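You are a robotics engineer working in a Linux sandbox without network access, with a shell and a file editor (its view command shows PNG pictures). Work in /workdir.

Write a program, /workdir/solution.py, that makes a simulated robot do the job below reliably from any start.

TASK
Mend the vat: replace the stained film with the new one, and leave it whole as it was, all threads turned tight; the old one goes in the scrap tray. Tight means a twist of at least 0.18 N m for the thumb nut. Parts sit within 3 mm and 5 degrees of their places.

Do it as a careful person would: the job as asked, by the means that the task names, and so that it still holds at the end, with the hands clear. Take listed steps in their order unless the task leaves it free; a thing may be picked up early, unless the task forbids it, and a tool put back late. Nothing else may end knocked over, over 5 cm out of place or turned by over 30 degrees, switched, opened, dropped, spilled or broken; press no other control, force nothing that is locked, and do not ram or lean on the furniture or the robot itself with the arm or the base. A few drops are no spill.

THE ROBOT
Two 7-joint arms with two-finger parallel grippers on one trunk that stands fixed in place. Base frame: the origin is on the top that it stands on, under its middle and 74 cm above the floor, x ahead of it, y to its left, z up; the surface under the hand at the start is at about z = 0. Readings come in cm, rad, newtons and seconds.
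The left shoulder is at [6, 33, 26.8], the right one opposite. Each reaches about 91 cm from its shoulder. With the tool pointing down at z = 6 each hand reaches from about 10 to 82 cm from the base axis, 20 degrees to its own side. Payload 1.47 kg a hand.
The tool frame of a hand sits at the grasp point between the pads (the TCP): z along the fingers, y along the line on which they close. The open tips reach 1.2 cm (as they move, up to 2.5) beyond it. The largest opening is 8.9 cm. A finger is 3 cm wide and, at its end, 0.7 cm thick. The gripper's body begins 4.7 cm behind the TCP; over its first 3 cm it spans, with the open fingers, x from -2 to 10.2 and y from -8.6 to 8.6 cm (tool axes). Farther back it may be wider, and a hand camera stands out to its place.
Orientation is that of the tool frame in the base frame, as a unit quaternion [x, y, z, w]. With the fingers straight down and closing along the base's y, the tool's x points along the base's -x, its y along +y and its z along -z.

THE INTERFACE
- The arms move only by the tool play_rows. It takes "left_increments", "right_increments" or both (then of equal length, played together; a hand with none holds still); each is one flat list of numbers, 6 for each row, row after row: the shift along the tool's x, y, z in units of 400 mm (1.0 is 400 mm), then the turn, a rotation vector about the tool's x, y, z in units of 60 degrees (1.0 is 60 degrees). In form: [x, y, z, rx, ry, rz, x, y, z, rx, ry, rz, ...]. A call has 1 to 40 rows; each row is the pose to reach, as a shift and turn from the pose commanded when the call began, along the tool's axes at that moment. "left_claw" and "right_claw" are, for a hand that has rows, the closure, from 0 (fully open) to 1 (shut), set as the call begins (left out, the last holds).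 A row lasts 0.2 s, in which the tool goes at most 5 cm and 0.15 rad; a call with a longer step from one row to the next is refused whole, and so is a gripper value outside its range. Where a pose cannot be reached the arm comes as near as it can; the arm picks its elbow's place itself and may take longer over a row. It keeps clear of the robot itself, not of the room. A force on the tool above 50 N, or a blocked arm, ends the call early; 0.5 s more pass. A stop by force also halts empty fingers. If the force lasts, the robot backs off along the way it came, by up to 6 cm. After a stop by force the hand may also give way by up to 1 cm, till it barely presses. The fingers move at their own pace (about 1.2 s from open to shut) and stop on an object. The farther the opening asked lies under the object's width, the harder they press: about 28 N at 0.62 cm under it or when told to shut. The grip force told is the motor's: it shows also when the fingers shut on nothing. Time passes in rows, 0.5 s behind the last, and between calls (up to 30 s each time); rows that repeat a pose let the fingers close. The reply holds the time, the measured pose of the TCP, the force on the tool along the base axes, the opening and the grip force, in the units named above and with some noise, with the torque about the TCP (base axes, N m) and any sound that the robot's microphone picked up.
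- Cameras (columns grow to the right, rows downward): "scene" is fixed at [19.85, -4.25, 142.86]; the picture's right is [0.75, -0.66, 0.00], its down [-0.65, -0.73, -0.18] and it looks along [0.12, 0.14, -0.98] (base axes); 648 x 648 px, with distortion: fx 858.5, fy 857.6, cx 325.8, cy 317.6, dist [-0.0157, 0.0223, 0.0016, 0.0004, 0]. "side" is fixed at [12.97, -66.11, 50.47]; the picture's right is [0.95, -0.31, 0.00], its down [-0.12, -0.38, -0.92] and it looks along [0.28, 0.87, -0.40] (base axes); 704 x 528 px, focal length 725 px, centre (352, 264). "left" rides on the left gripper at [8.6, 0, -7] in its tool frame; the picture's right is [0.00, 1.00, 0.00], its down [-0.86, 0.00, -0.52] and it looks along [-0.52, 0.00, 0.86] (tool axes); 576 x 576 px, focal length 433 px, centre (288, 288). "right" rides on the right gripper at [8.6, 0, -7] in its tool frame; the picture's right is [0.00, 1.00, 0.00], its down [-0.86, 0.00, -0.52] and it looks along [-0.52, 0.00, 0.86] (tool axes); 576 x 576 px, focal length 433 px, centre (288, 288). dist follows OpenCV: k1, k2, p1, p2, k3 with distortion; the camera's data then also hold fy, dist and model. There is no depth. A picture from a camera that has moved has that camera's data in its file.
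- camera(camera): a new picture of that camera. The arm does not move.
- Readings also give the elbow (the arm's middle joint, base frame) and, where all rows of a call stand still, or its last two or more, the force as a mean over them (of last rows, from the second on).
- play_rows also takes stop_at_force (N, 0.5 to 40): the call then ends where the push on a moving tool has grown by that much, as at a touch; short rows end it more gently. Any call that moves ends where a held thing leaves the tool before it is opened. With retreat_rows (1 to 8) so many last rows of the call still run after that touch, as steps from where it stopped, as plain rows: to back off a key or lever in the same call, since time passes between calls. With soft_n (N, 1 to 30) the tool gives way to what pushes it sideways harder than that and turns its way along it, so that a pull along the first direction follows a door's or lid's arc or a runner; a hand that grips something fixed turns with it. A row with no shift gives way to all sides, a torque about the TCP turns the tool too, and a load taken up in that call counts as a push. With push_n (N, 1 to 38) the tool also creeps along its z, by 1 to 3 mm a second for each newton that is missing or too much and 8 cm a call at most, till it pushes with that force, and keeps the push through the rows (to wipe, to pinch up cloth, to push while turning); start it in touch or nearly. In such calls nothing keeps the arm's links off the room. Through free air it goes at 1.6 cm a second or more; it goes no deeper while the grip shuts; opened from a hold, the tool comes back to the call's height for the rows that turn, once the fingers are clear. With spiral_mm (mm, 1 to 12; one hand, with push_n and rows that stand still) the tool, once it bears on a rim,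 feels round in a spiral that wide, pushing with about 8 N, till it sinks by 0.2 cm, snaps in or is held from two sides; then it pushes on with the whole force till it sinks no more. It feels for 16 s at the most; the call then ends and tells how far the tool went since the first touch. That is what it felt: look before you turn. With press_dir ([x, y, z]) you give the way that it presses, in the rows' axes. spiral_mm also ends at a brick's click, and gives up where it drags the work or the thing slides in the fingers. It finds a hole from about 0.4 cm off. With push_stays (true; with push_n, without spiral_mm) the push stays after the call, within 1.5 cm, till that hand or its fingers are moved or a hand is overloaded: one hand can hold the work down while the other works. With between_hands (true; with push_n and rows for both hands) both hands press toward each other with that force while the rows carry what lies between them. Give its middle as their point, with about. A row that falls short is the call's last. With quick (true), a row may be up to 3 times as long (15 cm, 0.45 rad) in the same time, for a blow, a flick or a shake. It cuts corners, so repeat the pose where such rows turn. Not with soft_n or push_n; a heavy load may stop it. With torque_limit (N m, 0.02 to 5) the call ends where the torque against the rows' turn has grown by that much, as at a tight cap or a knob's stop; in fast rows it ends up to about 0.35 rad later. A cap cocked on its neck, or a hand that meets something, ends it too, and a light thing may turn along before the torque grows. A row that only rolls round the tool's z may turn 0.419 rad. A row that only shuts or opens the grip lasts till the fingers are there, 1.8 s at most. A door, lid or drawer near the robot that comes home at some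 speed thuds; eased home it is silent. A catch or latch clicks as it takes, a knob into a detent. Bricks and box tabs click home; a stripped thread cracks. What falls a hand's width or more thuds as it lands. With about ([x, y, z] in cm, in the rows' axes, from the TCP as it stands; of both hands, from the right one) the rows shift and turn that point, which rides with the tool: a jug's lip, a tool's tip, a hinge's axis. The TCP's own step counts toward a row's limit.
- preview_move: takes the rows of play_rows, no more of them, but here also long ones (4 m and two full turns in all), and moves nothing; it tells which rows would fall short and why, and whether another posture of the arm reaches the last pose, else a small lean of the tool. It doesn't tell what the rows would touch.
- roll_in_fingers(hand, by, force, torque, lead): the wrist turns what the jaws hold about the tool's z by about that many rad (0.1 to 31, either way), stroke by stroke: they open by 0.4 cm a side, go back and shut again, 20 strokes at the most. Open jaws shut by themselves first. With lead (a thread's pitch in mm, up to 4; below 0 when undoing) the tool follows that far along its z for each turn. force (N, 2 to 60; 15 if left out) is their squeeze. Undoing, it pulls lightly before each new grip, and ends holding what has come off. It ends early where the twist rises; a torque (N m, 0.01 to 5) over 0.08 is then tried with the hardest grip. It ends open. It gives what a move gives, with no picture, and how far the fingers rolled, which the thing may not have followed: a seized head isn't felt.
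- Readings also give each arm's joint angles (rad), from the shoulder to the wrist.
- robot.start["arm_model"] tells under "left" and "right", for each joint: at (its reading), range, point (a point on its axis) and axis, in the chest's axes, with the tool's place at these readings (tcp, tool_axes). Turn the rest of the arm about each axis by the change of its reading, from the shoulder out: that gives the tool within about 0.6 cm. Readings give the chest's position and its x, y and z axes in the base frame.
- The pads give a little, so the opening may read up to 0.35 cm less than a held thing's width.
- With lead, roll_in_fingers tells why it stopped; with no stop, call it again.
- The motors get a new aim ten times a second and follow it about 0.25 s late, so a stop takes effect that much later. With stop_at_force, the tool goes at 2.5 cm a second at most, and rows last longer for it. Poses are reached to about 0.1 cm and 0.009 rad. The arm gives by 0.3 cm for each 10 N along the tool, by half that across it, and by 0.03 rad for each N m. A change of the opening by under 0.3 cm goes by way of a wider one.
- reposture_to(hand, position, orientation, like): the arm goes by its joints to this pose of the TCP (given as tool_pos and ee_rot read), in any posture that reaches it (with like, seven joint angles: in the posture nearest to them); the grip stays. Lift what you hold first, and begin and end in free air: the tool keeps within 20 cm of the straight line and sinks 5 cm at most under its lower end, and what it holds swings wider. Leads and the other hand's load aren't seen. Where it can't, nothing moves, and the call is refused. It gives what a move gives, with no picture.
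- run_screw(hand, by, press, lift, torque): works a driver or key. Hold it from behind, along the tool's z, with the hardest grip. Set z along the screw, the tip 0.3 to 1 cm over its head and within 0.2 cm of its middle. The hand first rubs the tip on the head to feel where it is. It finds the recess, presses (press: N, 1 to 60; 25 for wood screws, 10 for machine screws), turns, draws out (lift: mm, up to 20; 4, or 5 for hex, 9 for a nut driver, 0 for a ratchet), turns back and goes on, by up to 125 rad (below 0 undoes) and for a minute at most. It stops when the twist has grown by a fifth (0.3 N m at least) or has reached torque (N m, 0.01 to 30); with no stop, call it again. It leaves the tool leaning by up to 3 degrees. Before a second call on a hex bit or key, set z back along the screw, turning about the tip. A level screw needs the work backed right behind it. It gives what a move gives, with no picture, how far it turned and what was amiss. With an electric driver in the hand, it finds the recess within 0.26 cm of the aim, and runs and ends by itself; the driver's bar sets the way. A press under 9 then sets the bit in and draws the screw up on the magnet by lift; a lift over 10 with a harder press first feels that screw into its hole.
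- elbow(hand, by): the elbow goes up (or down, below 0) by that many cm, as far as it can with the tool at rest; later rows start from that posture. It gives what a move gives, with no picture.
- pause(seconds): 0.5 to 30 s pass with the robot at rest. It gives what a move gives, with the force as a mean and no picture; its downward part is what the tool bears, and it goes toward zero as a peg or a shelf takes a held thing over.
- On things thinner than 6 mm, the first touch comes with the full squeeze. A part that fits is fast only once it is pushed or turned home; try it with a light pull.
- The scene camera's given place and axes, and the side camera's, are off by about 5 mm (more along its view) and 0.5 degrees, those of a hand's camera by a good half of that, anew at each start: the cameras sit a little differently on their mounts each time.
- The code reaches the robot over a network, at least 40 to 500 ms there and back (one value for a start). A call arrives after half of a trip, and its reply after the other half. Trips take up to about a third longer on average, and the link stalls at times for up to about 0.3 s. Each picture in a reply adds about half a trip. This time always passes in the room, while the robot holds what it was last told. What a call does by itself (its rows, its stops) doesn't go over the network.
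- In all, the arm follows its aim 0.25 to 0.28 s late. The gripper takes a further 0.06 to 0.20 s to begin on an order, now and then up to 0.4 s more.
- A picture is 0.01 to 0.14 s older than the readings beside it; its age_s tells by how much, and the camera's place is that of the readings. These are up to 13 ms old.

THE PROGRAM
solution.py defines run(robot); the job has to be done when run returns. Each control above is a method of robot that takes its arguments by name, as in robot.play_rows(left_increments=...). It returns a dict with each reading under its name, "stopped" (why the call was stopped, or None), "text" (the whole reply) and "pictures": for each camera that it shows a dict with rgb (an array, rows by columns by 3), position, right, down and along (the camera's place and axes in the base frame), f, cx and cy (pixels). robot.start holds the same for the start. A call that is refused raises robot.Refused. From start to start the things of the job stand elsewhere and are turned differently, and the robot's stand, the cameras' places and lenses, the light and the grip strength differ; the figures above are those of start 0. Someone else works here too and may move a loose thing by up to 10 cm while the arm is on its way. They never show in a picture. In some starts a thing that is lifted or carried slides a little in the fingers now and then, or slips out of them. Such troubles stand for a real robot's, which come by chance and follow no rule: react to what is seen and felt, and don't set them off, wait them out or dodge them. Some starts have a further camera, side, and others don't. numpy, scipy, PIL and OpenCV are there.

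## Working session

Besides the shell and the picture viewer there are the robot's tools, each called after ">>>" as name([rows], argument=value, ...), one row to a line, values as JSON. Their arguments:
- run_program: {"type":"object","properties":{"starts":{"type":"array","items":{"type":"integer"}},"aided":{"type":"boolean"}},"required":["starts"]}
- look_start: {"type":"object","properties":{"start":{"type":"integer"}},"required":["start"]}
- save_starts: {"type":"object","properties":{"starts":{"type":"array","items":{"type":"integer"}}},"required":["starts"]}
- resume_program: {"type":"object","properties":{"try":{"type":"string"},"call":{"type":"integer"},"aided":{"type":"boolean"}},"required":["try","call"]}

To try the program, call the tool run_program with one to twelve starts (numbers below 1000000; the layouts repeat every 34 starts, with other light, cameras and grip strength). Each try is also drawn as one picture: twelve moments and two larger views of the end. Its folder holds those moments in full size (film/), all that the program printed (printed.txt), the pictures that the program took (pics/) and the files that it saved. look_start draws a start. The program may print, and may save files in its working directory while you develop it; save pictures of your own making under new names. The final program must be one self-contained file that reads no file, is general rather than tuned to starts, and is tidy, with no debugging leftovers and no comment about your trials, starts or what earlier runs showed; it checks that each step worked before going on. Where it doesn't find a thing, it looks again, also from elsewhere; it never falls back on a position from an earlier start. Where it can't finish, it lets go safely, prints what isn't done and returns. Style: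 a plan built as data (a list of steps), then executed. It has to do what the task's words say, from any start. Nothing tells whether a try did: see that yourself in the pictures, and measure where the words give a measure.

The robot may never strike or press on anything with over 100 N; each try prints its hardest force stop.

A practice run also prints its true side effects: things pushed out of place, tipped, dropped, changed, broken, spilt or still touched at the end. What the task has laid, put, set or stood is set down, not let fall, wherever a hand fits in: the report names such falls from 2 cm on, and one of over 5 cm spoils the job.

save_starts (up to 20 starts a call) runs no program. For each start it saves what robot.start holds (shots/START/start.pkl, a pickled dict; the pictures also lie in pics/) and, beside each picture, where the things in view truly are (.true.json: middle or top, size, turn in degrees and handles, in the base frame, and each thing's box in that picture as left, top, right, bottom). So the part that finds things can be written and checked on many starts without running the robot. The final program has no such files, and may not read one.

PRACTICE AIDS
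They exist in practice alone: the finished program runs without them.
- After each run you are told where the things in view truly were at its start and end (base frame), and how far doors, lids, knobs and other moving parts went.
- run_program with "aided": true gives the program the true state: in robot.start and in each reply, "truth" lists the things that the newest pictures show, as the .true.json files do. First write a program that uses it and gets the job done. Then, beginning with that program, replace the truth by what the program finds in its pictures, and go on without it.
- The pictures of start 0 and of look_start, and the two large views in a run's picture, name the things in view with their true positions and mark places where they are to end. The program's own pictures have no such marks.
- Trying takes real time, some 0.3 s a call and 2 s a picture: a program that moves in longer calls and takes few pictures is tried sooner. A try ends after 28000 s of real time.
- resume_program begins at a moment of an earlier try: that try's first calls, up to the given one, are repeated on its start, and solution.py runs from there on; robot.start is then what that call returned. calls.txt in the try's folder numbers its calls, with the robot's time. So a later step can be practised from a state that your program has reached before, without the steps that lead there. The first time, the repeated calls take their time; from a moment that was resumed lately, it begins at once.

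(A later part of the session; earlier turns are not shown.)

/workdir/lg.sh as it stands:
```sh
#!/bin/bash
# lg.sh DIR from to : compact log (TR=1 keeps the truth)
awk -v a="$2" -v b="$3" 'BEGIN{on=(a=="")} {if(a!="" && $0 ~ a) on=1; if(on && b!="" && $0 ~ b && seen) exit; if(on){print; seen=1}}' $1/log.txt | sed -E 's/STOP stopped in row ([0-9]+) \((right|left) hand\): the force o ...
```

>>> run_program(starts=[124,125,126,127,128,129,130,131,132,133,134,135])

```text
start 124: the program ran to its end; ended at 833 s after 470 calls; force stops 0; side effects: none; picture: runs/032_start124/film.png
truly, at the start (base frame, cm): vat foot middle [18.4, -10.9, 2.5], turned -76.0 degrees; new film middle [23.4, -37.5, 0.5], turned -13.0 degrees; seal frame middle [18.4, -10.9, 2.2], turned -76.0 degrees; vat wall middle [18.4, -10.9, 4.0], turned -76.0 degrees; thumb nut middle [16.3, -2.2, 5.3], turned -76.0 degrees; thumb nut middle [20.5, -19.7, 5.3], turned -76.0 degrees; stained film middle [18.4, -10.9, 1.4], turned -76.0 degrees; scrap tray top [29.6, 14.5, 0.4], turned 0.0 degrees; scrap tray middle [29.6, 14.5, 1.3], turned 0.0 degrees; vat leaflet middle [57.7, -18.9, 13.3], turned -91.0 degrees; radar scanner middle [34.4, -54.5, 0.8], turned -93.0 degrees; life raft middle [28.1, -55.5, 1.1], turned -92.0 degrees
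truly, at the end (base frame, cm): vat foot middle [18.3, -10.7, 2.5], turned -76.0 degrees; new film middle [18.3, -10.7, 1.3], turned 104.0 degrees; seal frame middle [18.3, -10.7, 2.2], turned -76.0 degrees; vat wall middle [18.3, -10.7, 4.0], turned -76.0 degrees; thumb nut middle [16.1, -2.0, 5.3], turned 42.0 degrees; thumb nut middle [20.5, -19.5, 5.3], turned 128.0 degrees; stained film middle [29.0, 15.5, 0.9], turned 180.0 degrees; scrap tray top [29.6, 14.5, 0.4], turned 0.0 degrees; vent cap middle [23.3, 52.0, 1.3], turned -90.0 degrees; towing post middle [20.6, -55.5, 1.4], turned -86.0 degrees; life raft middle [28.1, -55.5, 1.1], turned -92.0 degrees; charcoal cartridge middle [31.8, 58.0, 2.9], turned -90.0 degrees; smoke stack middle [28.1, -62.5, 2.0], turned -81.0 degrees; bollard middle [20.6, -62.5, 1.0], turned -102.0 degrees; radar scanner middle [34.4, -54.5, 0.8], turned -93.0 degrees; crane post middle [20.6, -69.5, 2.2], turned -101.0 degrees
The vat is mended.

start 125: the program ran to its end; ended at 797 s after 459 calls; force stops 0; side effects: none; picture: runs/032_start125/film.png
truly, at the start (base frame, cm): vat foot middle [23.6, -10.6, 2.5], turned -134.0 degrees; new film middle [23.3, -25.9, 0.5], turned -20.0 degrees; seal frame middle [23.6, -10.6, 2.2], turned -134.0 degrees; vat wall middle [23.6, -10.6, 4.0], turned -134.0 degrees; thumb nut middle [29.9, -4.1, 5.3], turned -134.0 degrees; thumb nut middle [17.3, -17.0, 5.3], turned -134.0 degrees; stained film middle [23.6, -10.6, 1.4], turned -134.0 degrees; scrap tray top [34.6, 14.5, 0.4], turned 0.0 degrees; vat leaflet middle [61.9, -7.7, 13.3], turned -92.0 degrees; scrap tray middle [34.6, 14.5, 1.3], turned 0.0 degrees; towing post middle [25.6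, -55.5, 1.4], turned -86.0 degrees; deckhouse middle [47.1, -63.0, 1.7], turned -91.0 degrees; smoke stack middle [33.1, -62.5, 2.0], turned -81.0 degrees
truly, at the end (base frame, cm): vat foot middle [24.1, -10.6, 2.5], turned -135.0 degrees; new film middle [24.1, -10.6, 1.3], turned 45.0 degrees; seal frame middle [24.0, -10.6, 2.2], turned -135.0 degrees; vat wall middle [24.1, -10.5, 4.0], turned -135.0 degrees; thumb nut middle [30.4, -4.2, 5.3], turned 1.0 degrees; thumb nut middle [17.7, -17.0, 5.3], turned -113.0 degrees; stained film middle [34.4, 15.6, 0.9], turned 180.0 degrees; scrap tray top [34.6, 14.5, 0.4], turned 0.0 degrees; battery pack middle [18.8, 52.0, 1.1], turned -101.0 degrees; vent cap middle [28.3, 52.0, 1.3], turned -90.0 degrees; towing post middle [25.6, -55.5, 1.4], turned -86.0 degrees; life raft middle [33.1, -55.5, 1.1], turned -92.0 degrees; smoke stack middle [33.1, -62.5, 2.0], turned -81.0 degrees; radar scanner middle [39.4, -54.5, 0.8], turned -93.0 degrees; crane jib middle [39.7, -62.7, 1.2], turned -92.0 degrees; deckhouse middle [47.1, -63.0, 1.7], turned -91.0 degrees
The vat is mended.

start 126: the program ran to its end; ended at 963 s after 520 calls; force stops 0; side effects: none; picture: runs/032_start126/film.png
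truly, at the start (base frame, cm): vat foot middle [18.7, -8.8, 2.5], turned -43.0 degrees; new film middle [39.4, -38.3, 0.5], turned 6.0 degrees; seal frame middle [18.7, -8.8, 2.2], turned -43.0 degrees; vat wall middle [18.7, -8.8, 4.0], turned -43.0 degrees; thumb nut middle [12.1, -2.7, 5.3], turned -43.0 degrees; thumb nut middle [25.3, -14.9, 5.3], turned -43.0 degrees; stained film middle [18.7, -8.8, 1.4], turned -43.0 degrees; scrap tray top [34.6, 19.5, 0.4], turned 0.0 degrees; scrap tray middle [34.6, 19.5, 1.3], turned 0.0 degrees; vat leaflet middle [62.8, -1.1, 13.3], turned -88.0 degrees; radar scanner middle [39.4, -49.5, 0.8], turned -93.0 degrees; life raft middle [33.1, -50.5, 1.1], turned -92.0 degrees; towing post middle [25.6, -50.5, 1.4], turned -86.0 degrees
truly, at the end (base frame, cm): vat foot middle [18.3, -8.2, 2.5], turned -43.0 degrees; new film middle [18.2, -8.2, 1.3], turned -43.0 degrees; seal frame middle [18.2, -8.2, 2.2], turned -43.0 degrees; vat wall middle [18.2, -8.2, 4.0], turned -43.0 degrees; thumb nut middle [11.7, -2.0, 5.3], turned -106.0 degrees; thumb nut middle [24.8, -14.3, 5.3], turned -111.0 degrees; stained film middle [34.3, 18.6, 0.9], turned 0.0 degrees; scrap tray top [34.6, 19.5, 0.4], turned 0.0 degrees; towing post middle [25.6, -50.5, 1.4], turned -86.0 degrees; bollard middle [25.6, -57.5, 1.0], turned -102.0 degrees; smoke stack middle [33.1, -57.5, 2.0], turned -81.0 degrees; crane post middle [25.6, -64.5, 2.2], turned -101.0 degrees; life raft middle [33.1, -50.5, 1.1], turned -92.0 degrees; anchor windlass middle [33.1, -64.5, 1.2], turned -89.0 degrees; radar scanner middle [39.4, -49.5, 0.8], turned -93.0 degrees; crane jib middle [39.7, -57.7, 1.2], turned -92.0 degrees
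put on the seal: the fingers did not close on the seal
The vat is mended.

start 127: the program ran to its end; ended at 834 s after 459 calls; force stops 0; side effects: none; picture: runs/032_start127/film.png
truly, at the start (base frame, cm): vat foot middle [16.5, -10.3, 2.5], turned -67.0 degrees; new film middle [31.7, -34.4, 0.5], turned 12.0 degrees; seal frame middle [16.5, -10.3, 2.2], turned -67.0 degrees; vat wall middle [16.5, -10.3, 4.0], turned -67.0 degrees; thumb nut middle [13.0, -2.0, 5.3], turned -67.0 degrees; thumb nut middle [20.0, -18.6, 5.3], turned -67.0 degrees; stained film middle [16.5, -10.3, 1.4], turned -67.0 degrees; scrap tray top [34.6, 14.5, 0.4], turned 0.0 degrees; scrap tray middle [34.6, 14.5, 1.3], turned 0.0 degrees; vat leaflet middle [59.0, -19.4, 13.3], turned -102.0 degrees; radar scanner middle [39.4, -54.5, 0.8], turned -93.0 degrees
truly, at the end (base frame, cm): vat foot middle [16.6, -10.9, 2.5], turned -68.0 degrees; new film middle [16.6, -10.9, 1.3], turned 112.0 degrees; seal frame middle [16.5, -11.0, 2.2], turned -68.0 degrees; vat wall middle [16.6, -10.9, 4.0], turned -68.0 degrees; thumb nut middle [13.2, -2.6, 5.3], turned -125.0 degrees; thumb nut middle [19.9, -19.3, 5.3], turned 141.0 degrees; stained film middle [34.5, 15.5, 0.9], turned 180.0 degrees; scrap tray top [34.6, 14.5, 0.4], turned 0.0 degrees; vent cap middle [28.3, 52.0, 1.3], turned -90.0 degrees; battery pack middle [18.8, 52.0, 1.1], turned -101.0 degrees; towing post middle [25.6, -55.5, 1.4], turned -86.0 degrees; life raft middle [33.1, -55.5, 1.1], turned -92.0 degrees; bollard middle [25.6, -62.5, 1.0], turned -102.0 degrees; charcoal cartridge middle [36.8, 58.0, 2.9], turned -90.0 degrees; radar scanner middle [39.4, -54.5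, 0.8], turned -93.0 degrees; filter chassis middle [26.8, 73.0, 1.1], turned -90.0 degrees
put on the wall: the wall is not where it was
The vat is mended.

start 128: the program ran to its end; ended at 831 s after 468 calls; force stops 0; side effects: none; picture: runs/032_start128/film.png
truly, at the start (base frame, cm): vat foot middle [17.2, -10.6, 2.5], turned -16.0 degrees; new film middle [37.9, -10.1, 0.5], turned 22.0 degrees; seal frame middle [17.2, -10.6, 2.2], turned -16.0 degrees; vat wall middle [17.2, -10.6, 4.0], turned -16.0 degrees; thumb nut middle [8.6, -8.1, 5.3], turned -16.0 degrees; thumb nut middle [25.9, -13.1, 5.3], turned -16.0 degrees; stained film middle [17.2, -10.6, 1.4], turned -16.0 degrees; scrap tray top [38.6, 13.7, 0.4], turned -84.0 degrees; deckhouse middle [47.1, -43.0, 1.7], turned -91.0 degrees; tug leaflet middle [63.0, -52.0, 13.3], turned -90.0 degrees; crane jib middle [39.7, -42.7, 1.2], turned -92.0 degrees; radar scanner middle [39.4, -34.5, 0.8], turned -93.0 degrees; mast middle [39.6, -51.5, 2.6], turned -88.0 degrees; smoke stack middle [33.1, -42.5, 2.0], turned -81.0 degrees; scrap tray middle [38.6, 13.7, 1.3], turned -84.0 degrees; life raft middle [33.1, -35.5, 1.1], turned -92.0 degrees
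truly, at the end (base frame, cm): vat foot middle [17.1, -10.4, 2.5], turned -16.0 degrees; new film middle [17.1, -10.5, 1.3], turned 164.0 degrees; seal frame middle [17.0, -10.4, 2.2], turned -16.0 degrees; vat wall middle [17.0, -10.4, 4.0], turned -16.0 degrees; thumb nut middle [8.4, -7.9, 5.3], turned -172.0 degrees; thumb nut middle [25.7, -13.0, 5.3], turned 121.0 degrees; stained film middle [39.6, 13.8, 0.9], turned 96.0 degrees; scrap tray top [38.6, 13.7, 0.4], turned -84.0 degrees; crane post middle [25.6, -49.5, 2.2], turned -101.0 degrees; bollard middle [25.6, -42.5, 1.0], turned -102.0 degrees; anchor windlass middle [33.1, -49.5, 1.2], turned -89.0 degrees; smoke stack middle [33.1, -42.5, 2.0], turned -81.0 degrees; mast middle [39.6, -51.5, 2.6], turned -88.0 degrees; towing post middle [25.6, -35.5, 1.4], turned -86.0 degrees; tug hull middle [30.1, -74.0, 3.7], turned -90.0 degrees; crane jib middle [39.7, -42.7, 1.2], turned -92.0 degrees
The vat is mended.

start 129: the program ran to its end; ended at 749 s after 430 calls; force stops 0; side effects: none; picture: runs/032_start129/film.png
truly, at the start (base frame, cm): vat foot middle [20.4, -14.4, 2.5], turned -64.0 degrees; new film middle [25.5, -30.9, 0.5], turned 11.0 degrees; seal frame middle [20.4, -14.4, 2.2], turned -64.0 degrees; vat wall middle [20.4, -14.4, 4.0], turned -64.0 degrees; thumb nut middle [16.4, -6.3, 5.3], turned -64.0 degrees; thumb nut middle [24.4, -22.5, 5.3], turned -64.0 degrees; stained film middle [20.4, -14.4, 1.4], turned -64.0 degrees; scrap tray top [34.6, 14.5, 0.4], turned 0.0 degrees; vat leaflet middle [59.6, -7.9, 13.3], turned -92.0 degrees; scrap tray middle [34.6, 14.5, 1.3], turned 0.0 degrees; radar scanner middle [39.4, -54.5, 0.8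], turned -93.0 degrees; life raft middle [33.1, -55.5, 1.1], turned -92.0 degrees; deckhouse middle [47.1, -63.0, 1.7], turned -91.0 degrees; towing post middle [25.6, -55.5, 1.4], turned -86.0 degrees; smoke stack middle [33.1, -62.5, 2.0], turned -81.0 degrees; crane jib middle [39.7, -62.7, 1.2], turned -92.0 degrees
truly, at the end (base frame, cm): vat foot middle [20.1, -14.4, 2.5], turned -64.0 degrees; new film middle [20.1, -14.4, 1.3], turned 116.0 degrees; seal frame middle [20.1, -14.4, 2.2], turned -64.0 degrees; vat wall middle [20.1, -14.4, 4.0], turned -64.0 degrees; thumb nut middle [16.2, -6.3, 5.3], turned -108.0 degrees; thumb nut middle [24.0, -22.5, 5.3], turned 14.0 degrees; stained film middle [34.2, 15.5, 0.9], turned -179.0 degrees; scrap tray top [34.6, 14.5, 0.4], turned 0.0 degrees; towing post middle [25.6, -55.5, 1.4], turned -86.0 degrees; life raft middle [33.1, -55.5, 1.1], turned -92.0 degrees; bollard middle [25.6, -62.5, 1.0], turned -102.0 degrees; smoke stack middle [33.1, -62.5, 2.0], turned -81.0 degrees; crane post middle [25.6, -69.5, 2.2], turned -101.0 degrees; radar scanner middle [39.4, -54.5, 0.8], turned -93.0 degrees; anchor windlass middle [33.1, -69.5, 1.2], turned -89.0 degrees; crane jib middle [39.7, -62.7, 1.2], turned -92.0 degrees
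The vat is mended.

start 130: the program ran to its end; ended at 752 s after 424 calls; force stops 0; side effects: none; picture: runs/032_start130/film.png
truly, at the start (base frame, cm): vat foot middle [30.3, -19.8, 2.5], turned -64.0 degrees; new film middle [36.6, -34.1, 0.5], turned 17.0 degrees; seal frame middle [30.3, -19.8, 2.2], turned -64.0 degrees; vat wall middle [30.3, -19.8, 4.0], turned -64.0 degrees; thumb nut middle [26.3, -11.7, 5.3], turned -64.0 degrees; thumb nut middle [34.3, -27.9, 5.3], turned -64.0 degrees; stained film middle [30.3, -19.8, 1.4], turned -64.0 degrees; scrap tray top [34.6, 14.5, 0.4], turned 0.0 degrees; vat leaflet middle [61.6, -14.1, 13.3], turned -83.0 degrees; radar scanner middle [39.4, -54.5, 0.8], turned -93.0 degrees; life raft middle [33.1, -55.5, 1.1], turned -92.0 degrees; deckhouse middle [47.1, -63.0, 1.7], turned -91.0 degrees; scrap tray middle [34.6, 14.5, 1.3], turned 0.0 degrees; crane jib middle [39.7, -62.7, 1.2], turned -92.0 degrees; smoke stack middle [33.1, -62.5, 2.0], turned -81.0 degrees; towing post middle [25.6, -55.5, 1.4], turned -86.0 degrees
truly, at the end (base frame, cm): vat foot middle [30.1, -19.7, 2.5], turned -64.0 degrees; new film middle [30.1, -19.7, 1.3], turned 116.0 degrees; seal frame middle [30.1, -19.7, 2.2], turned -64.0 degrees; vat wall middle [30.1, -19.7, 4.0], turned -64.0 degrees; thumb nut middle [26.2, -11.6, 5.3], turned 58.0 degrees; thumb nut middle [34.1, -27.8, 5.3], turned 44.0 degrees; stained film middle [34.4, 15.6, 0.9], turned -179.0 degrees; scrap tray top [34.6, 14.5, 0.4], turned 0.0 degrees; battery pack middle [18.8, 52.0, 1.1], turned -101.0 degrees; towing post middle [25.6, -55.5, 1.4], turned -86.0 degrees; life raft middle [33.1, -55.5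, 1.1], turned -92.0 degrees; bollard middle [25.6, -62.5, 1.0], turned -102.0 degrees; smoke stack middle [33.1, -62.5, 2.0], turned -81.0 degrees; crane post middle [25.6, -69.5, 2.2], turned -101.0 degrees; radar scanner middle [39.4, -54.5, 0.8], turned -93.0 degrees; anchor windlass middle [33.1, -69.5, 1.2], turned -89.0 degrees
The vat is mended.

start 131: the program ran to its end; ended at 784 s after 467 calls; force stops 0; side effects: none; picture: runs/032_start131/film.png
truly, at the start (base frame, cm): vat foot middle [30.7, -3.4, 2.5], turned -66.0 degrees; new film middle [35.3, -27.9, 0.5], turned 0.0 degrees; seal frame middle [30.7, -3.4, 2.2], turned -66.0 degrees; vat wall middle [30.7, -3.4, 4.0], turned -66.0 degrees; thumb nut middle [27.1, 4.9, 5.3], turned -66.0 degrees; thumb nut middle [34.4, -11.6, 5.3], turned -66.0 degrees; stained film middle [30.7, -3.4, 1.4], turned -66.0 degrees; scrap tray top [34.6, 24.5, 0.4], turned 0.0 degrees; vat leaflet middle [63.0, -12.9, 13.3], turned -89.0 degrees; scrap tray middle [34.6, 24.5, 1.3], turned 0.0 degrees; radar scanner middle [39.4, -44.5, 0.8], turned -93.0 degrees
truly, at the end (base frame, cm): vat foot middle [31.0, -3.4, 2.5], turned -66.0 degrees; new film middle [31.0, -3.4, 1.3], turned 114.0 degrees; seal frame middle [31.0, -3.4, 2.2], turned -66.0 degrees; vat wall middle [31.0, -3.4, 4.0], turned -66.0 degrees; thumb nut middle [27.4, 4.8, 5.3], turned 24.0 degrees; thumb nut middle [34.6, -11.6, 5.3], turned -134.0 degrees; stained film middle [34.2, 25.5, 0.9], turned -179.0 degrees; scrap tray top [34.6, 24.5, 0.4], turned 0.0 degrees; crane post middle [25.6, -59.5, 2.2], turned -101.0 degrees; bollard middle [25.6, -52.5, 1.0], turned -102.0 degrees; towing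 post middle [25.6, -45.5, 1.4], turned -86.0 degrees; smoke stack middle [33.1, -52.5, 2.0], turned -81.0 degrees; vent cap middle [28.3, 62.0, 1.3], turned -90.0 degrees; battery pack middle [18.8, 62.0, 1.1], turned -101.0 degrees; life raft middle [33.1, -45.5, 1.1], turned -92.0 degrees; crane jib middle [39.7, -52.7, 1.2], turned -92.0 degrees
screw on the second nut: the fingers did not close on the second nut
The vat is mended.

start 132: the program ran to its end; ended at 908 s after 491 calls; force stops 0; side effects: none; picture: runs/032_start132/film.png
truly, at the start (base frame, cm): vat foot middle [20.3, -14.7, 2.5], turned -122.0 degrees; new film middle [27.2, -43.7, 0.5], turned 17.0 degrees; seal frame middle [20.3, -14.7, 2.2], turned -122.0 degrees; vat wall middle [20.3, -14.7, 4.0], turned -122.0 degrees; thumb nut middle [25.0, -7.0, 5.3], turned -122.0 degrees; thumb nut middle [15.6, -22.4, 5.3], turned -122.0 degrees; stained film middle [20.3, -14.7, 1.4], turned -122.0 degrees; scrap tray top [29.6, 9.5, 0.4], turned 0.0 degrees; vat leaflet middle [56.5, -13.3, 13.3], turned -89.0 degrees; scrap tray middle [29.6, 9.5, 1.3], turned 0.0 degrees; radar scanner middle [34.4, -59.5, 0.8], turned -93.0 degrees; life raft middle [28.1, -60.5, 1.1], turned -92.0 degrees; towing post middle [20.6, -60.5, 1.4], turned -86.0 degrees; deckhouse middle [42.1, -68.0, 1.7], turned -91.0 degrees
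truly, at the end (base frame, cm): vat foot middle [19.9, -14.9, 2.5], turned -122.0 degrees; new film middle [19.9, -15.0, 1.3], turned 58.0 degrees; seal frame middle [19.9, -15.0, 2.2], turned -122.0 degrees; vat wall middle [19.9, -15.0, 4.0], turned -122.0 degrees; thumb nut middle [24.6, -7.3, 5.3], turned 117.0 degrees; thumb nut middle [15.1, -22.6, 5.3], turned 2.0 degrees; stained film middle [29.4, 8.4, 0.9], turned -180.0 degrees; scrap tray top [29.6, 9.5, 0.4], turned 0.0 degrees; vent cap middle [23.3, 47.0, 1.3], turned -90.0 degrees; charcoal cartridge middle [31.8, 53.0, 2.9], turned -90.0 degrees; towing post middle [20.6, -60.5, 1.4], turned -86.0 degrees; battery pack middle [13.8, 47.0, 1.1], turned -101.0 degrees; life raft middle [28.1, -60.5, 1.1], turned -92.0 degrees; radar scanner middle [34.4, -59.5, 0.8], turned -93.0 degrees; smoke stack middle [28.1, -67.5, 2.0], turned -81.0 degrees; bollard middle [20.6, -67.5, 1.0], turned -102.0 degrees
The vat is mended.

start 133: the program ran to its end; ended at 911 s after 467 calls; force stops 0; side effects: none; picture: runs/032_start133/film.png
truly, at the start (base frame, cm): vat foot middle [16.5, -13.0, 2.5], turned -36.0 degrees; new film middle [36.6, -40.6, 0.5], turned 11.0 degrees; seal frame middle [16.5, -13.0, 2.2], turned -36.0 degrees; vat wall middle [16.5, -13.0, 4.0], turned -36.0 degrees; thumb nut middle [9.3, -7.7, 5.3], turned -36.0 degrees; thumb nut middle [23.8, -18.4, 5.3], turned -36.0 degrees; stained film middle [16.5, -13.0, 1.4], turned -36.0 degrees; scrap tray top [34.6, 14.5, 0.4], turned 0.0 degrees; vat leaflet middle [62.5, -24.5, 13.3], turned -92.0 degrees; radar scanner middle [39.4, -54.5, 0.8], turned -93.0 degrees; life raft middle [33.1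, -55.5, 1.1], turned -92.0 degrees; deckhouse middle [47.1, -63.0, 1.7], turned -91.0 degrees; scrap tray middle [34.6, 14.5, 1.3], turned 0.0 degrees; crane jib middle [39.7, -62.7, 1.2], turned -92.0 degrees; smoke stack middle [33.1, -62.5, 2.0], turned -81.0 degrees; towing post middle [25.6, -55.5, 1.4], turned -86.0 degrees
truly, at the end (base frame, cm): vat foot middle [16.4, -12.8, 2.5], turned -36.0 degrees; new film middle [16.4, -12.8, 1.3], turned -37.0 degrees; seal frame middle [16.4, -12.8, 2.2], turned -36.0 degrees; vat wall middle [16.4, -12.9, 4.0], turned -36.0 degrees; thumb nut middle [9.1, -7.5, 5.3], turned -15.0 degrees; thumb nut middle [23.6, -18.1, 5.3], turned 151.0 degrees; stained film middle [34.4, 15.5, 0.9], turned -179.0 degrees; scrap tray top [34.6, 14.5, 0.4], turned 0.0 degrees; vent cap middle [28.3, 52.0, 1.3], turned -90.0 degrees; battery pack middle [18.8, 52.0, 1.1], turned -101.0 degrees; towing post middle [25.6, -55.5, 1.4], turned -86.0 degrees; life raft middle [33.1, -55.5, 1.1], turned -92.0 degrees; bollard middle [25.6, -62.5, 1.0], turned -102.0 degrees; charcoal cartridge middle [36.8, 58.0, 2.9], turned -90.0 degrees; smoke stack middle [33.1, -62.5, 2.0], turned -81.0 degrees; crane post middle [25.6, -69.5, 2.2], turned -101.0 degrees
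The vat is mended.

start 134: the program ran to its end; ended at 778 s after 413 calls; force stops 0; side effects: none; picture: runs/032_start134/film.png
truly, at the start (base frame, cm): vat foot middle [34.0, -8.3, 2.5], turned -82.0 degrees; new film middle [37.0, -33.1, 0.5], turned -16.0 degrees; seal frame middle [34.0, -8.3, 2.2], turned -82.0 degrees; vat wall middle [34.0, -8.3, 4.0], turned -82.0 degrees; thumb nut middle [32.7, 0.6, 5.3], turned -82.0 degrees; thumb nut middle [35.2, -17.2, 5.3], turned -82.0 degrees; stained film middle [34.0, -8.3, 1.4], turned -82.0 degrees; scrap tray top [34.6, 19.5, 0.4], turned 0.0 degrees; vat leaflet middle [60.9, -3.8, 13.3], turned -94.0 degrees; scrap tray middle [34.6, 19.5, 1.3], turned 0.0 degrees; radar scanner middle [39.4, -49.5, 0.8], turned -93.0 degrees; life raft middle [33.1, -50.5, 1.1], turned -92.0 degrees
truly, at the end (base frame, cm): vat foot middle [33.9, -8.6, 2.5], turned -83.0 degrees; new film middle [33.8, -8.6, 1.3], turned 97.0 degrees; seal frame middle [33.8, -8.6, 2.2], turned -83.0 degrees; vat wall middle [33.9, -8.6, 4.0], turned -83.0 degrees; thumb nut middle [32.7, 0.4, 5.3], turned -134.0 degrees; thumb nut middle [35.0, -17.5, 5.3], turned -29.0 degrees; stained film middle [34.3, 20.6, 0.9], turned 180.0 degrees; scrap tray top [34.6, 19.5, 0.4], turned 0.0 degrees; towing post middle [25.6, -50.5, 1.4], turned -86.0 degrees; battery pack middle [18.8, 57.0, 1.1], turned -101.0 degrees; vent cap middle [28.3, 57.0, 1.3], turned -90.0 degrees; bollard middle [25.6, -57.5, 1.0], turned -102.0 degrees; smoke stack middle [33.1, -57.5, 2.0], turned -81.0 degrees; crane post middle [25.6, -64.5, 2.2], turned -101.0 degrees; life raft middle [33.1, -50.5, 1.1], turned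 -92.0 degrees; charcoal cartridge middle [36.8, 63.0, 2.9], turned -90.0 degrees
The vat is mended.

start 135: the program ran to its end; ended at 713 s after 420 calls; force stops 0; side effects: none; picture: runs/032_start135/film.png
truly, at the start (base frame, cm): vat foot middle [15.6, -10.6, 2.5], turned -119.0 degrees; new film middle [24.0, -32.1, 0.5], turned -8.0 degrees; seal frame middle [15.6, -10.6, 2.2], turned -119.0 degrees; vat wall middle [15.6, -10.6, 4.0], turned -119.0 degrees; thumb nut middle [19.9, -2.8, 5.3], turned -119.0 degrees; thumb nut middle [11.3, -18.5, 5.3], turned -119.0 degrees; stained film middle [15.6, -10.6, 1.4], turned -119.0 degrees; scrap tray top [34.6, 14.5, 0.4], turned 0.0 degrees; vat leaflet middle [55.6, -19.8, 13.3], turned -94.0 degrees; scrap tray middle [34.6, 14.5, 1.3], turned 0.0 degrees; radar scanner middle [39.4, -54.5, 0.8], turned -93.0 degrees; deckhouse middle [47.1, -63.0, 1.7], turned -91.0 degrees; life raft middle [33.1, -55.5, 1.1], turned -92.0 degrees; crane jib middle [39.7, -62.7, 1.2], turned -92.0 degrees; smoke stack middle [33.1, -62.5, 2.0], turned -81.0 degrees; towing post middle [25.6, -55.5, 1.4], turned -86.0 degrees
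truly, at the end (base frame, cm): vat foot middle [14.3, -0.7, 2.5], turned -89.0 degrees; new film middle [14.2, -0.7, 1.4], turned 91.0 degrees; seal frame middle [31.0, 35.0, 0.5], turned -180.0 degrees; vat wall middle [33.0, -8.0, 1.3], turned -80.0 degrees; thumb nut middle [16.9, 14.9, 1.8], turned -57.0 degrees; thumb nut middle [24.9, -17.0, 1.8], turned -35.0 degrees; stained film middle [34.7, 15.4, 0.9], turned 180.0 degrees; scrap tray top [34.6, 14.5, 0.4], turned 0.0 degrees; battery pack middle [18.8, 52.0, 1.1], turned -101.0 degrees; vent cap middle [28.3, 52.0, 1.3], turned -90.0 degrees; towing post middle [25.6, -55.5, 1.4], turned -86.0 degrees; charcoal cartridge middle [36.8, 58.0, 2.9], turned -90.0 degrees; life raft middle [33.1, -55.5, 1.1], turned -92.0 degrees; bollard middle [25.6, -62.5, 1.0], turned -102.0 degrees; smoke stack middle [33.1, -62.5, 2.0], turned -81.0 degrees; crane post middle [25.6, -69.5, 2.2], turned -101.0 degrees
put on the new film: the new film does not lie in the fingers as it should
put on the seal: the right hand met something on its way down
put on the seal: there is no clear way for the left hand
put on the seal: no hand can take the seal to its place
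put on the seal: no hand can take the seal to its place
put on the seal: no hand can take the seal to its place
put on the seal: no hand can take the seal to its place
put on the seal: no hand can take the seal to its place
put on the seal: no hand can take the seal to its place
Not done: put on the seal; put on the wall; screw on the first nut; screw on the second nut; tighten the second nut; tighten the first nut; put the vat back in its place; look at the scrap tray again; look at the stained film again; see that the stained film is in the tray; look over the mended vat; take the hands away
```

```bash
cd /workdir && ./lg.sh runs/032_start135 "STEP put on the new film" "" | sed -E 's/ T \[[^]]*\]//' | cut -c1-170 | grep -v "force=2.5\|push_n\|play2  p" | head -75
```

```text
STEP put on the new film
403.2 r play16 claw=0.73 p [28.19,-36.86,11.75] psi -7.80 tilt 0.3 F [-1.2,-0.4,0.6] op 2.41/0 J [0.3,-0.5,-0.5,0.3]
[pic 33 right]
sight new film <24.01 -32.09 -0.00 y171.8 t0.0> m0.97 n431 c0.99
409.4 r play20 force=4.0 p [27.66,-36.78,3.06] psi -8.26 tilt 0.3 F [0.2,-0.1,0.6] op 2.41/0 J [0.3,-0.7,-0.6,0.4]
411.9 r play1 claw=1.0 p [27.82,-36.98,2.76] psi -8.26 tilt 0.3 F [-0.7,0.1,0.0] op 1.02/28 J [0.3,-0.7,-0.6,0.3]
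413.8 r play6 force=9.0 p [27.6,-36.93,5.66] psi -8.26 tilt 0.6 F [-0.5,-0.5,-2.9] op 1.02/27 J [0.3,-0.6,-0.6,0.4]
[pic 34 right]
held new film <23.84 -32.03 2.76 y171.8 t1.2> m0.94 n271 c0.95 (0.00 -0.02 0.06 | -0.47 0.22 -0.01)
419.9 r play18  p [18.54,3.75,11.09] psi 91.62 tilt 1.2 F [-0.4,0.5,0.7] op 1.06/28 J [1.5,-0.3,-0.0,-0.4]
[pic 35 right]
held new film <14.33 -0.74 6.36 y-88.1 t10.2> m0.48 n316 c0.96 (0.10 0.07 1.96 | -2.14 9.67 -0.26)
TROUBLE the new film does not lie in the fingers as it should
422.5 r play2 force=15.0 p [18.77,3.78,12.04] psi 91.62 tilt 1.2 F [-0.4,0.1,-0.2] op 1.06/28 J [1.5,-0.3,-0.0,-0.4]
424.3 r play5  p [18.86,4.97,11.94] psi 91.05 tilt 10.6 F [-0.1,-0.2,-0.4] op 1.06/27 J [1.5,-0.3,0.0,-0.3]
[pic 36 right]
held new film <14.77 -0.05 8.77 y-88.0 t5.2> m0.94 n257 c0.99 (0.09 0.21 -0.63 | -5.22 -0.34 0.46)
sight foot <14.42 -0.58 0.00 y91.6 t0.0> m0.89 n327 c0.97
foot alone <14.42 -0.58 0.00 y91.6 t0.0> m0.88 n327 c0.97 (-0.00 -0.00 -0.00 | -0.00 0.00 0.00)
insert 3.24 (-0.09 -0.03 2.21 | -0.09 0.09 -0.05)
insert 2.14 (-0.13 -0.08 1.83 | -0.33 0.02 0.05)
insert 1.44 (0.03 -0.17 0.89 | 0.37 -0.25 -0.38)
insert 0.39 (-0.04 -0.06 0.15 | 0.07 0.11 0.02)
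insert 0.14 (-0.04 -0.06 0.14 | 0.07 -0.07 -0.05)
467.8 r play1 claw=0.73 p [18.73,4.42,3.75] psi 90.62 tilt 12.6 F [-0.7,-0.3,-0.3] op 2.41/0 J [1.4,-0.2,0.2,-0.5]
469.3 r play4  p [19.87,5.75,12.54] psi 90.62 tilt 12.6 F [0.3,0.4,0.4] op 2.41/0 J [1.4,-0.2,0.1,-0.5]
[pic 37 right]
sight foot <14.30 -0.68 0.00 y91.1 t0.0> m0.94 n591 c0.98
seated <14.30 -0.66 0.94 y91.1 t0.1> m0.96 n404 c0.99 (0.01 0.02 0.03 | -0.05 0.05 0.03)
STEP put on the seal
473.7 r play15 claw=0.74 p [29.83,28.07,11.74] psi -0.11 tilt 0.3 F [-0.4,0.0,-0.1] op 2.27/0 J [1.5,-0.4,0.3,1.0]
[pic 38 right]
sight seal <28.00 32.09 0.00 y-0.2 t0.0> m0.99 n447 c0.99
480.1 r play20 force=4.0 p [29.95,27.86,3.42] psi -0.11 tilt 0.4 F [0.1,0.5,1.2] op 2.27/0 J [1.5,-0.4,0.4,1.0] TOUCH r20
TROUBLE the right hand met something on its way down
481.3 r play1 claw=0.6 p [29.94,27.74,3.41] psi -0.11 tilt 0.4 F [0.9,0.3,0.6] op 3.59/0 J [1.5,-0.4,0.4,1.0]
485.6 r play18 force=15.0 p [29.89,27.78,12.0] psi -0.11 tilt 0.4 F [-1.2,-0.6,0.7] op 3.59/0 J [1.5,-0.4,0.3,1.0]
488.0 r play8 claw=0.0 p [33.29,14.19,25.88] psi 24.33 tilt 25.9 F [0.1,-0.9,-0.6] op 8.90/0 J [1.7,-0.6,-0.4,1.0]
[pic 39 right]
sight tray <34.71 14.35 -0.00 y0.3 t0.0> m0.97 n232 c1.00
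491.9 r play14 claw=0.0 p [17.5,13.57,25.64] psi 111.50 tilt 26.2 F [-0.1,0.1,-0.8] op 8.90/0 J [2.3,-1.0,-0.1,-0.6]
[pic 40 right]
sight first nut <16.93 14.96 0.00 y67.5 t0.0> m0.89 n107 c0.99
search <16.93 14.96 0.00 y0.0 t0.0> m0.88 n110 c0.99
496.0 r play9 claw=0.0 p [28.34,30.84,25.79] psi 105.77 tilt 25.4 F [0.5,-0.5,0.6] op 8.90/0 J [1.8,-1.0,1.0,-1.2]
[pic 41 right]
sight seal <28.13 32.16 0.00 y0.1 t0.0> m0.16 n508 c0.06
search <35.92 33.58 0.00 y-0.2 t0.0> m0.99 n485 c0.99
499.4 r play9 claw=0.0 p [34.07,14.41,25.57] psi 59.47 tilt 26.1 F [-0.1,-0.5,0.7] op 8.90/0 J [2.6,-1.7,0.8,-0.6]
[pic 42 right]
sight stained film <34.69 15.43 0.40 y-0.0 t0.0> m0.97 n346 c0.99
506.1 r play23  p [22.12,-51.77,30.62] psi -57.49 tilt 0.3 F [0.4,-0.3,0.2] op 8.90/0 J [1.8,-2.8,0.3,-0.2]
preview left hand would fall short: row 19,20 (row 19: the arm would meet the other arm; short by 2.1 cm and 0.017 rad; no clear posture reaches the last pose from here; 
preview left hand would fall short: row 21,22 (row 21: the arm would meet the other arm; short by 2.0 cm and 0.017 rad; no clear posture reaches the last pose from here; 
preview left hand would fall short: row 21,22 (row 21: the arm would meet the other arm; short by 1.9 cm and 0.017 rad; no clear posture reaches the last pose from here; 
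TROUBLE there is no clear way for the left hand
508.3 l play1 claw=0.74 p [21.72,52.02,30.08] psi 57.49 tilt 0.3 F [-0.3,-0.4,-0.6] op 2.32/0 J [-0.4,-0.3,-0.3,0.4]
509.1 l play1 force=15.0 p [21.72,52.02,30.08] psi 57.49 tilt 0.3 F [-0.5,-0.5,0.0] op 2.32/0 J [-0.4,-0.3,-0.3,0.4]
514.5 l play18 claw=0.55 p [19.01,4.24,20.59] psi 44.05 tilt 0.2 F [0.4,0.6,-1.0] op 4.04/0 J [0.2,0.8,0.6,1.4]
[pic 43 left]
calibrate <13.99 -0.54 0.12 y90.9 t0.0> m0.89 n620 c0.98
518.1 l play11 claw=0.55 p [19.54,-2.21,18.08] psi -16.32 tilt 0.3 F [-1.1,0.8,0.2] op 4.04/0 J [0.2,0.9,0.4,0.6]
[pic 44 left]
calibrate <14.23 -0.42 0.11 y90.8 t0.0> m0.96 n637 c0.99
521.7 l play11 claw=0.55 p [15.37,-4.71,25.47] psi -76.23 tilt 11.6 F [1.0,-0.1,-0.2] op 4.04/0 J [0.6,0.6,0.4,-0.3]
[pic 45 left]
calibrate <14.40 -0.52 0.08 y90.8 t0.0> m0.97 n664 c0.95
525.5 l play11 claw=0.55 p [16.96,2.35,13.63] psi -136.17 tilt 31.4 F [-0.4,0.9,0.0] op 4.04/0 J [1.0,-0.0,0.8,-2.0]
[pic 46 left]
calibrate <14.42 -0.84 0.10 y90.8 t0.0> m0.97 n485 c0.97
529.2 l play11 claw=0.55 p [18.26,-2.1,18.36] psi 163.55 tilt 31.5 F [0.0,-0.3,0.7] op 4.04/0 J [1.0,-0.0,0.4,-2.6]
[pic 47 left]
calibrate <14.22 -0.94 0.08 y90.8 t0.0> m0.96 n584 c0.97
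mount left [0.321,0.042,0.045] [0.004,-0.002,-0.006] <14.21 -0.68 0.03 y91.2 t0.1> [0.912,0.954,0.974,0.98,0.954]
535.8 l play23 claw=0.74 p [34.0,23.69,13.13] psi -35.08 tilt 5.6 F [-0.8,1.1,0.5] op 2.30/0 J [0.1,0.3,0.2,-0.5]
```

```bash
cd /workdir && ./lg.sh runs/032_start135 "STEP put on the seal" "" | sed -E 's/ T \[[^]]*\]//' | cut -c1-170 | grep -v "force=2.5\|push_n\|play2  p" | sed -n '47,90p'; grep -n "STEP take off the first" -A1 runs/032_start135/log.txt | cut -c1-250; grep "move to" runs/032_start135/log.txt
```

```text
537.9 l play7 claw=0.74 p [37.59,29.46,12.02] psi -0.23 tilt 0.2 F [0.0,-0.3,-0.7] op 2.30/0 J [-0.2,0.3,0.2,-0.0]
[pic 48 left]
sight seal <35.83 33.59 0.00 y-0.1 t0.0> m0.97 n443 c0.99
544.1 l play20 force=4.0 p [37.49,29.53,2.96] psi 0.34 tilt 0.1 F [0.7,-0.4,-0.9] op 2.30/0 J [-0.2,0.3,0.0,0.1]
547.5 l play1 claw=1.0 p [37.66,29.36,2.77] psi -0.11 tilt 0.1 F [-1.3,0.2,1.0] op 0.87/28 J [-0.2,0.3,0.0,0.1]
549.3 l play6 force=9.0 p [37.64,29.34,5.66] psi -0.11 tilt 0.3 F [-0.1,0.5,-1.1] op 0.87/28 J [-0.2,0.3,0.1,0.0]
[pic 49 left]
held seal <35.77 33.61 2.91 y-0.0 t0.5> m0.93 n253 c0.97 (-0.03 -0.05 -0.04 | -0.18 0.09 -0.07)
553.0 l play5  p [32.95,30.9,6.48] psi -0.23 tilt 0.5 F [0.4,-0.2,-0.4] op 0.87/27 J [-0.2,0.3,0.2,-0.0]
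[pic 50 left]
held seal <31.08 35.17 3.79 y-0.1 t0.2> m0.95 n233 c0.97 (-0.02 0.04 -0.01 | -0.02 0.11 -0.05)
556.8 l play8 force=4.0 p [32.9,30.54,4.45] psi -0.23 tilt 0.5 F [0.5,-0.4,-0.6] op 0.87/27 J [-0.2,0.3,0.2,-0.0]
560.8 l play22 force=2.0 p [32.9,30.65,2.78] psi -0.23 tilt 0.2 F [-0.8,-0.5,0.9] op 0.87/28 J [-0.2,0.3,0.2,-0.0] TOUCH r17
561.9 l play1 claw=0.74 p [32.78,30.69,2.75] psi -0.23 tilt 0.2 F [-0.7,0.2,0.2] op 2.33/0 J [-0.2,0.3,0.2,-0.0]
563.3 l play4  p [32.85,30.62,11.89] psi -0.11 tilt 0.3 F [-0.9,-0.4,0.1] op 2.33/0 J [-0.1,0.3,0.2,-0.1]
[pic 51 left]
sight seal <31.00 34.94 0.00 y-0.0 t0.0> m0.97 n436 c0.99
TROUBLE no hand can take the seal to its place
565.2 l play1 claw=0.59 p [32.87,30.62,11.88] psi -0.11 tilt 0.3 F [1.1,-0.6,-0.7] op 3.59/0 J [-0.1,0.3,0.2,-0.1]
566.0 l play1 force=15.0 p [32.81,30.7,12.12] psi -0.11 tilt 0.3 F [-0.1,0.5,-0.5] op 3.59/0 J [-0.1,0.2,0.2,-0.1]
567.5 l play3 claw=0.74 p [32.83,30.72,11.61] psi 0.34 tilt 0.3 F [0.3,0.3,0.3] op 2.33/0 J [-0.1,0.3,0.2,-0.0]
[pic 52 left]
sight seal <31.01 34.96 0.00 y-0.0 t0.0> m0.97 n434 c0.99
573.5 l play19 force=4.0 p [32.71,30.69,3.06] psi -0.23 tilt 0.1 F [0.4,0.3,0.1] op 2.33/0 J [-0.2,0.3,0.2,-0.0]
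577.1 l play1 claw=1.0 p [32.83,30.72,2.72] psi 0.34 tilt 0.2 F [0.3,-0.2,-0.6] op 0.88/28 J [-0.2,0.3,0.2,-0.0]
578.9 l play6 force=9.0 p [32.87,30.75,5.61] psi 0.23 tilt 0.3 F [-0.5,-0.3,-0.2] op 0.88/28 J [-0.1,0.3,0.2,-0.0]
[pic 53 left]
held seal <31.04 34.99 2.90 y0.4 t0.4> m0.92 n252 c0.97 (-0.02 -0.00 -0.02 | -0.10 0.30 -0.56)
582.0 l play4  p [32.82,30.71,6.72] psi -0.11 tilt 0.4 F [-0.6,-0.7,-0.4] op 0.88/28 J [-0.1,0.3,0.2,-0.0]
[pic 54 left]
held seal <30.97 34.95 4.06 y-0.0 t0.2> m0.94 n225 c0.97 (-0.04 0.04 0.00 | -0.14 0.01 0.12)
586.0 l play9 force=4.0 p [32.8,30.76,4.11] psi -0.11 tilt 0.3 F [0.8,0.5,-0.8] op 0.88/27 J [-0.2,0.3,0.2,-0.0]
589.4 l play19 force=2.0 p [32.88,30.66,2.75] psi -0.11 tilt 0.3 F [-0.2,0.1,0.9] op 0.88/27 J [-0.2,0.3,0.1,-0.0] TOUCH r14
590.6 l play1 claw=0.74 p [32.86,30.74,2.8] psi -0.11 tilt 0.3 F [0.5,0.6,0.3] op 2.32/0 J [-0.2,0.3,0.1,-0.0]
592.0 l play4  p [32.94,30.67,11.87] psi -0.11 tilt 0.3 F [0.4,0.0,-0.7] op 2.32/0 J [-0.1,0.2,0.2,-0.0]
[pic 55 left]
sight seal <31.00 35.00 -0.00 y0.2 t0.0> m0.96 n435 c0.99
TROUBLE no hand can take the seal to its place
593.6 l play1 claw=0.59 p [32.95,30.68,11.86] psi -0.11 tilt 0.5 F [0.3,-0.3,0.6] op 3.60/0 J [-0.1,0.2,0.2,-0.0]
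594.4 l play1 force=15.0 p [32.93,30.66,11.99] psi -0.11 tilt 0.5 F [-0.2,0.0,-0.5] op 3.60/0 J [-0.1,0.2,0.2,-0.0]
596.0 l play3 claw=0.74 p [32.74,30.81,11.76] psi 0.46 tilt 0.4 F [0.0,0.9,0.2] op 2.33/0 J [-0.1,0.2,0.2,-0.0]
[pic 56 left]
sight seal <31.00 35.01 -0.00 y0.1 t0.0> m0.98 n433 c0.99
602.2 l play20 force=4.0 p [32.71,30.91,2.88] psi -0.11 tilt 0.3 F [-0.1,0.4,-0.2] op 2.33/0 J [-0.2,0.3,0.1,-0.0]
55:STEP take off the first nut
56-booked {wall <33.00 -8.00 0.00 y100.0 t0.0>, seal <28.00 32.00 0.00 y0.0 t0.0>, first nut <17.00 15.00 0.00 y0.0 t0.0>, second nut <25.00 -17.00 0.00 y0.0 t0.0>}
move to <14.54 -0.30 0.00 y91.3 t0.0>
```

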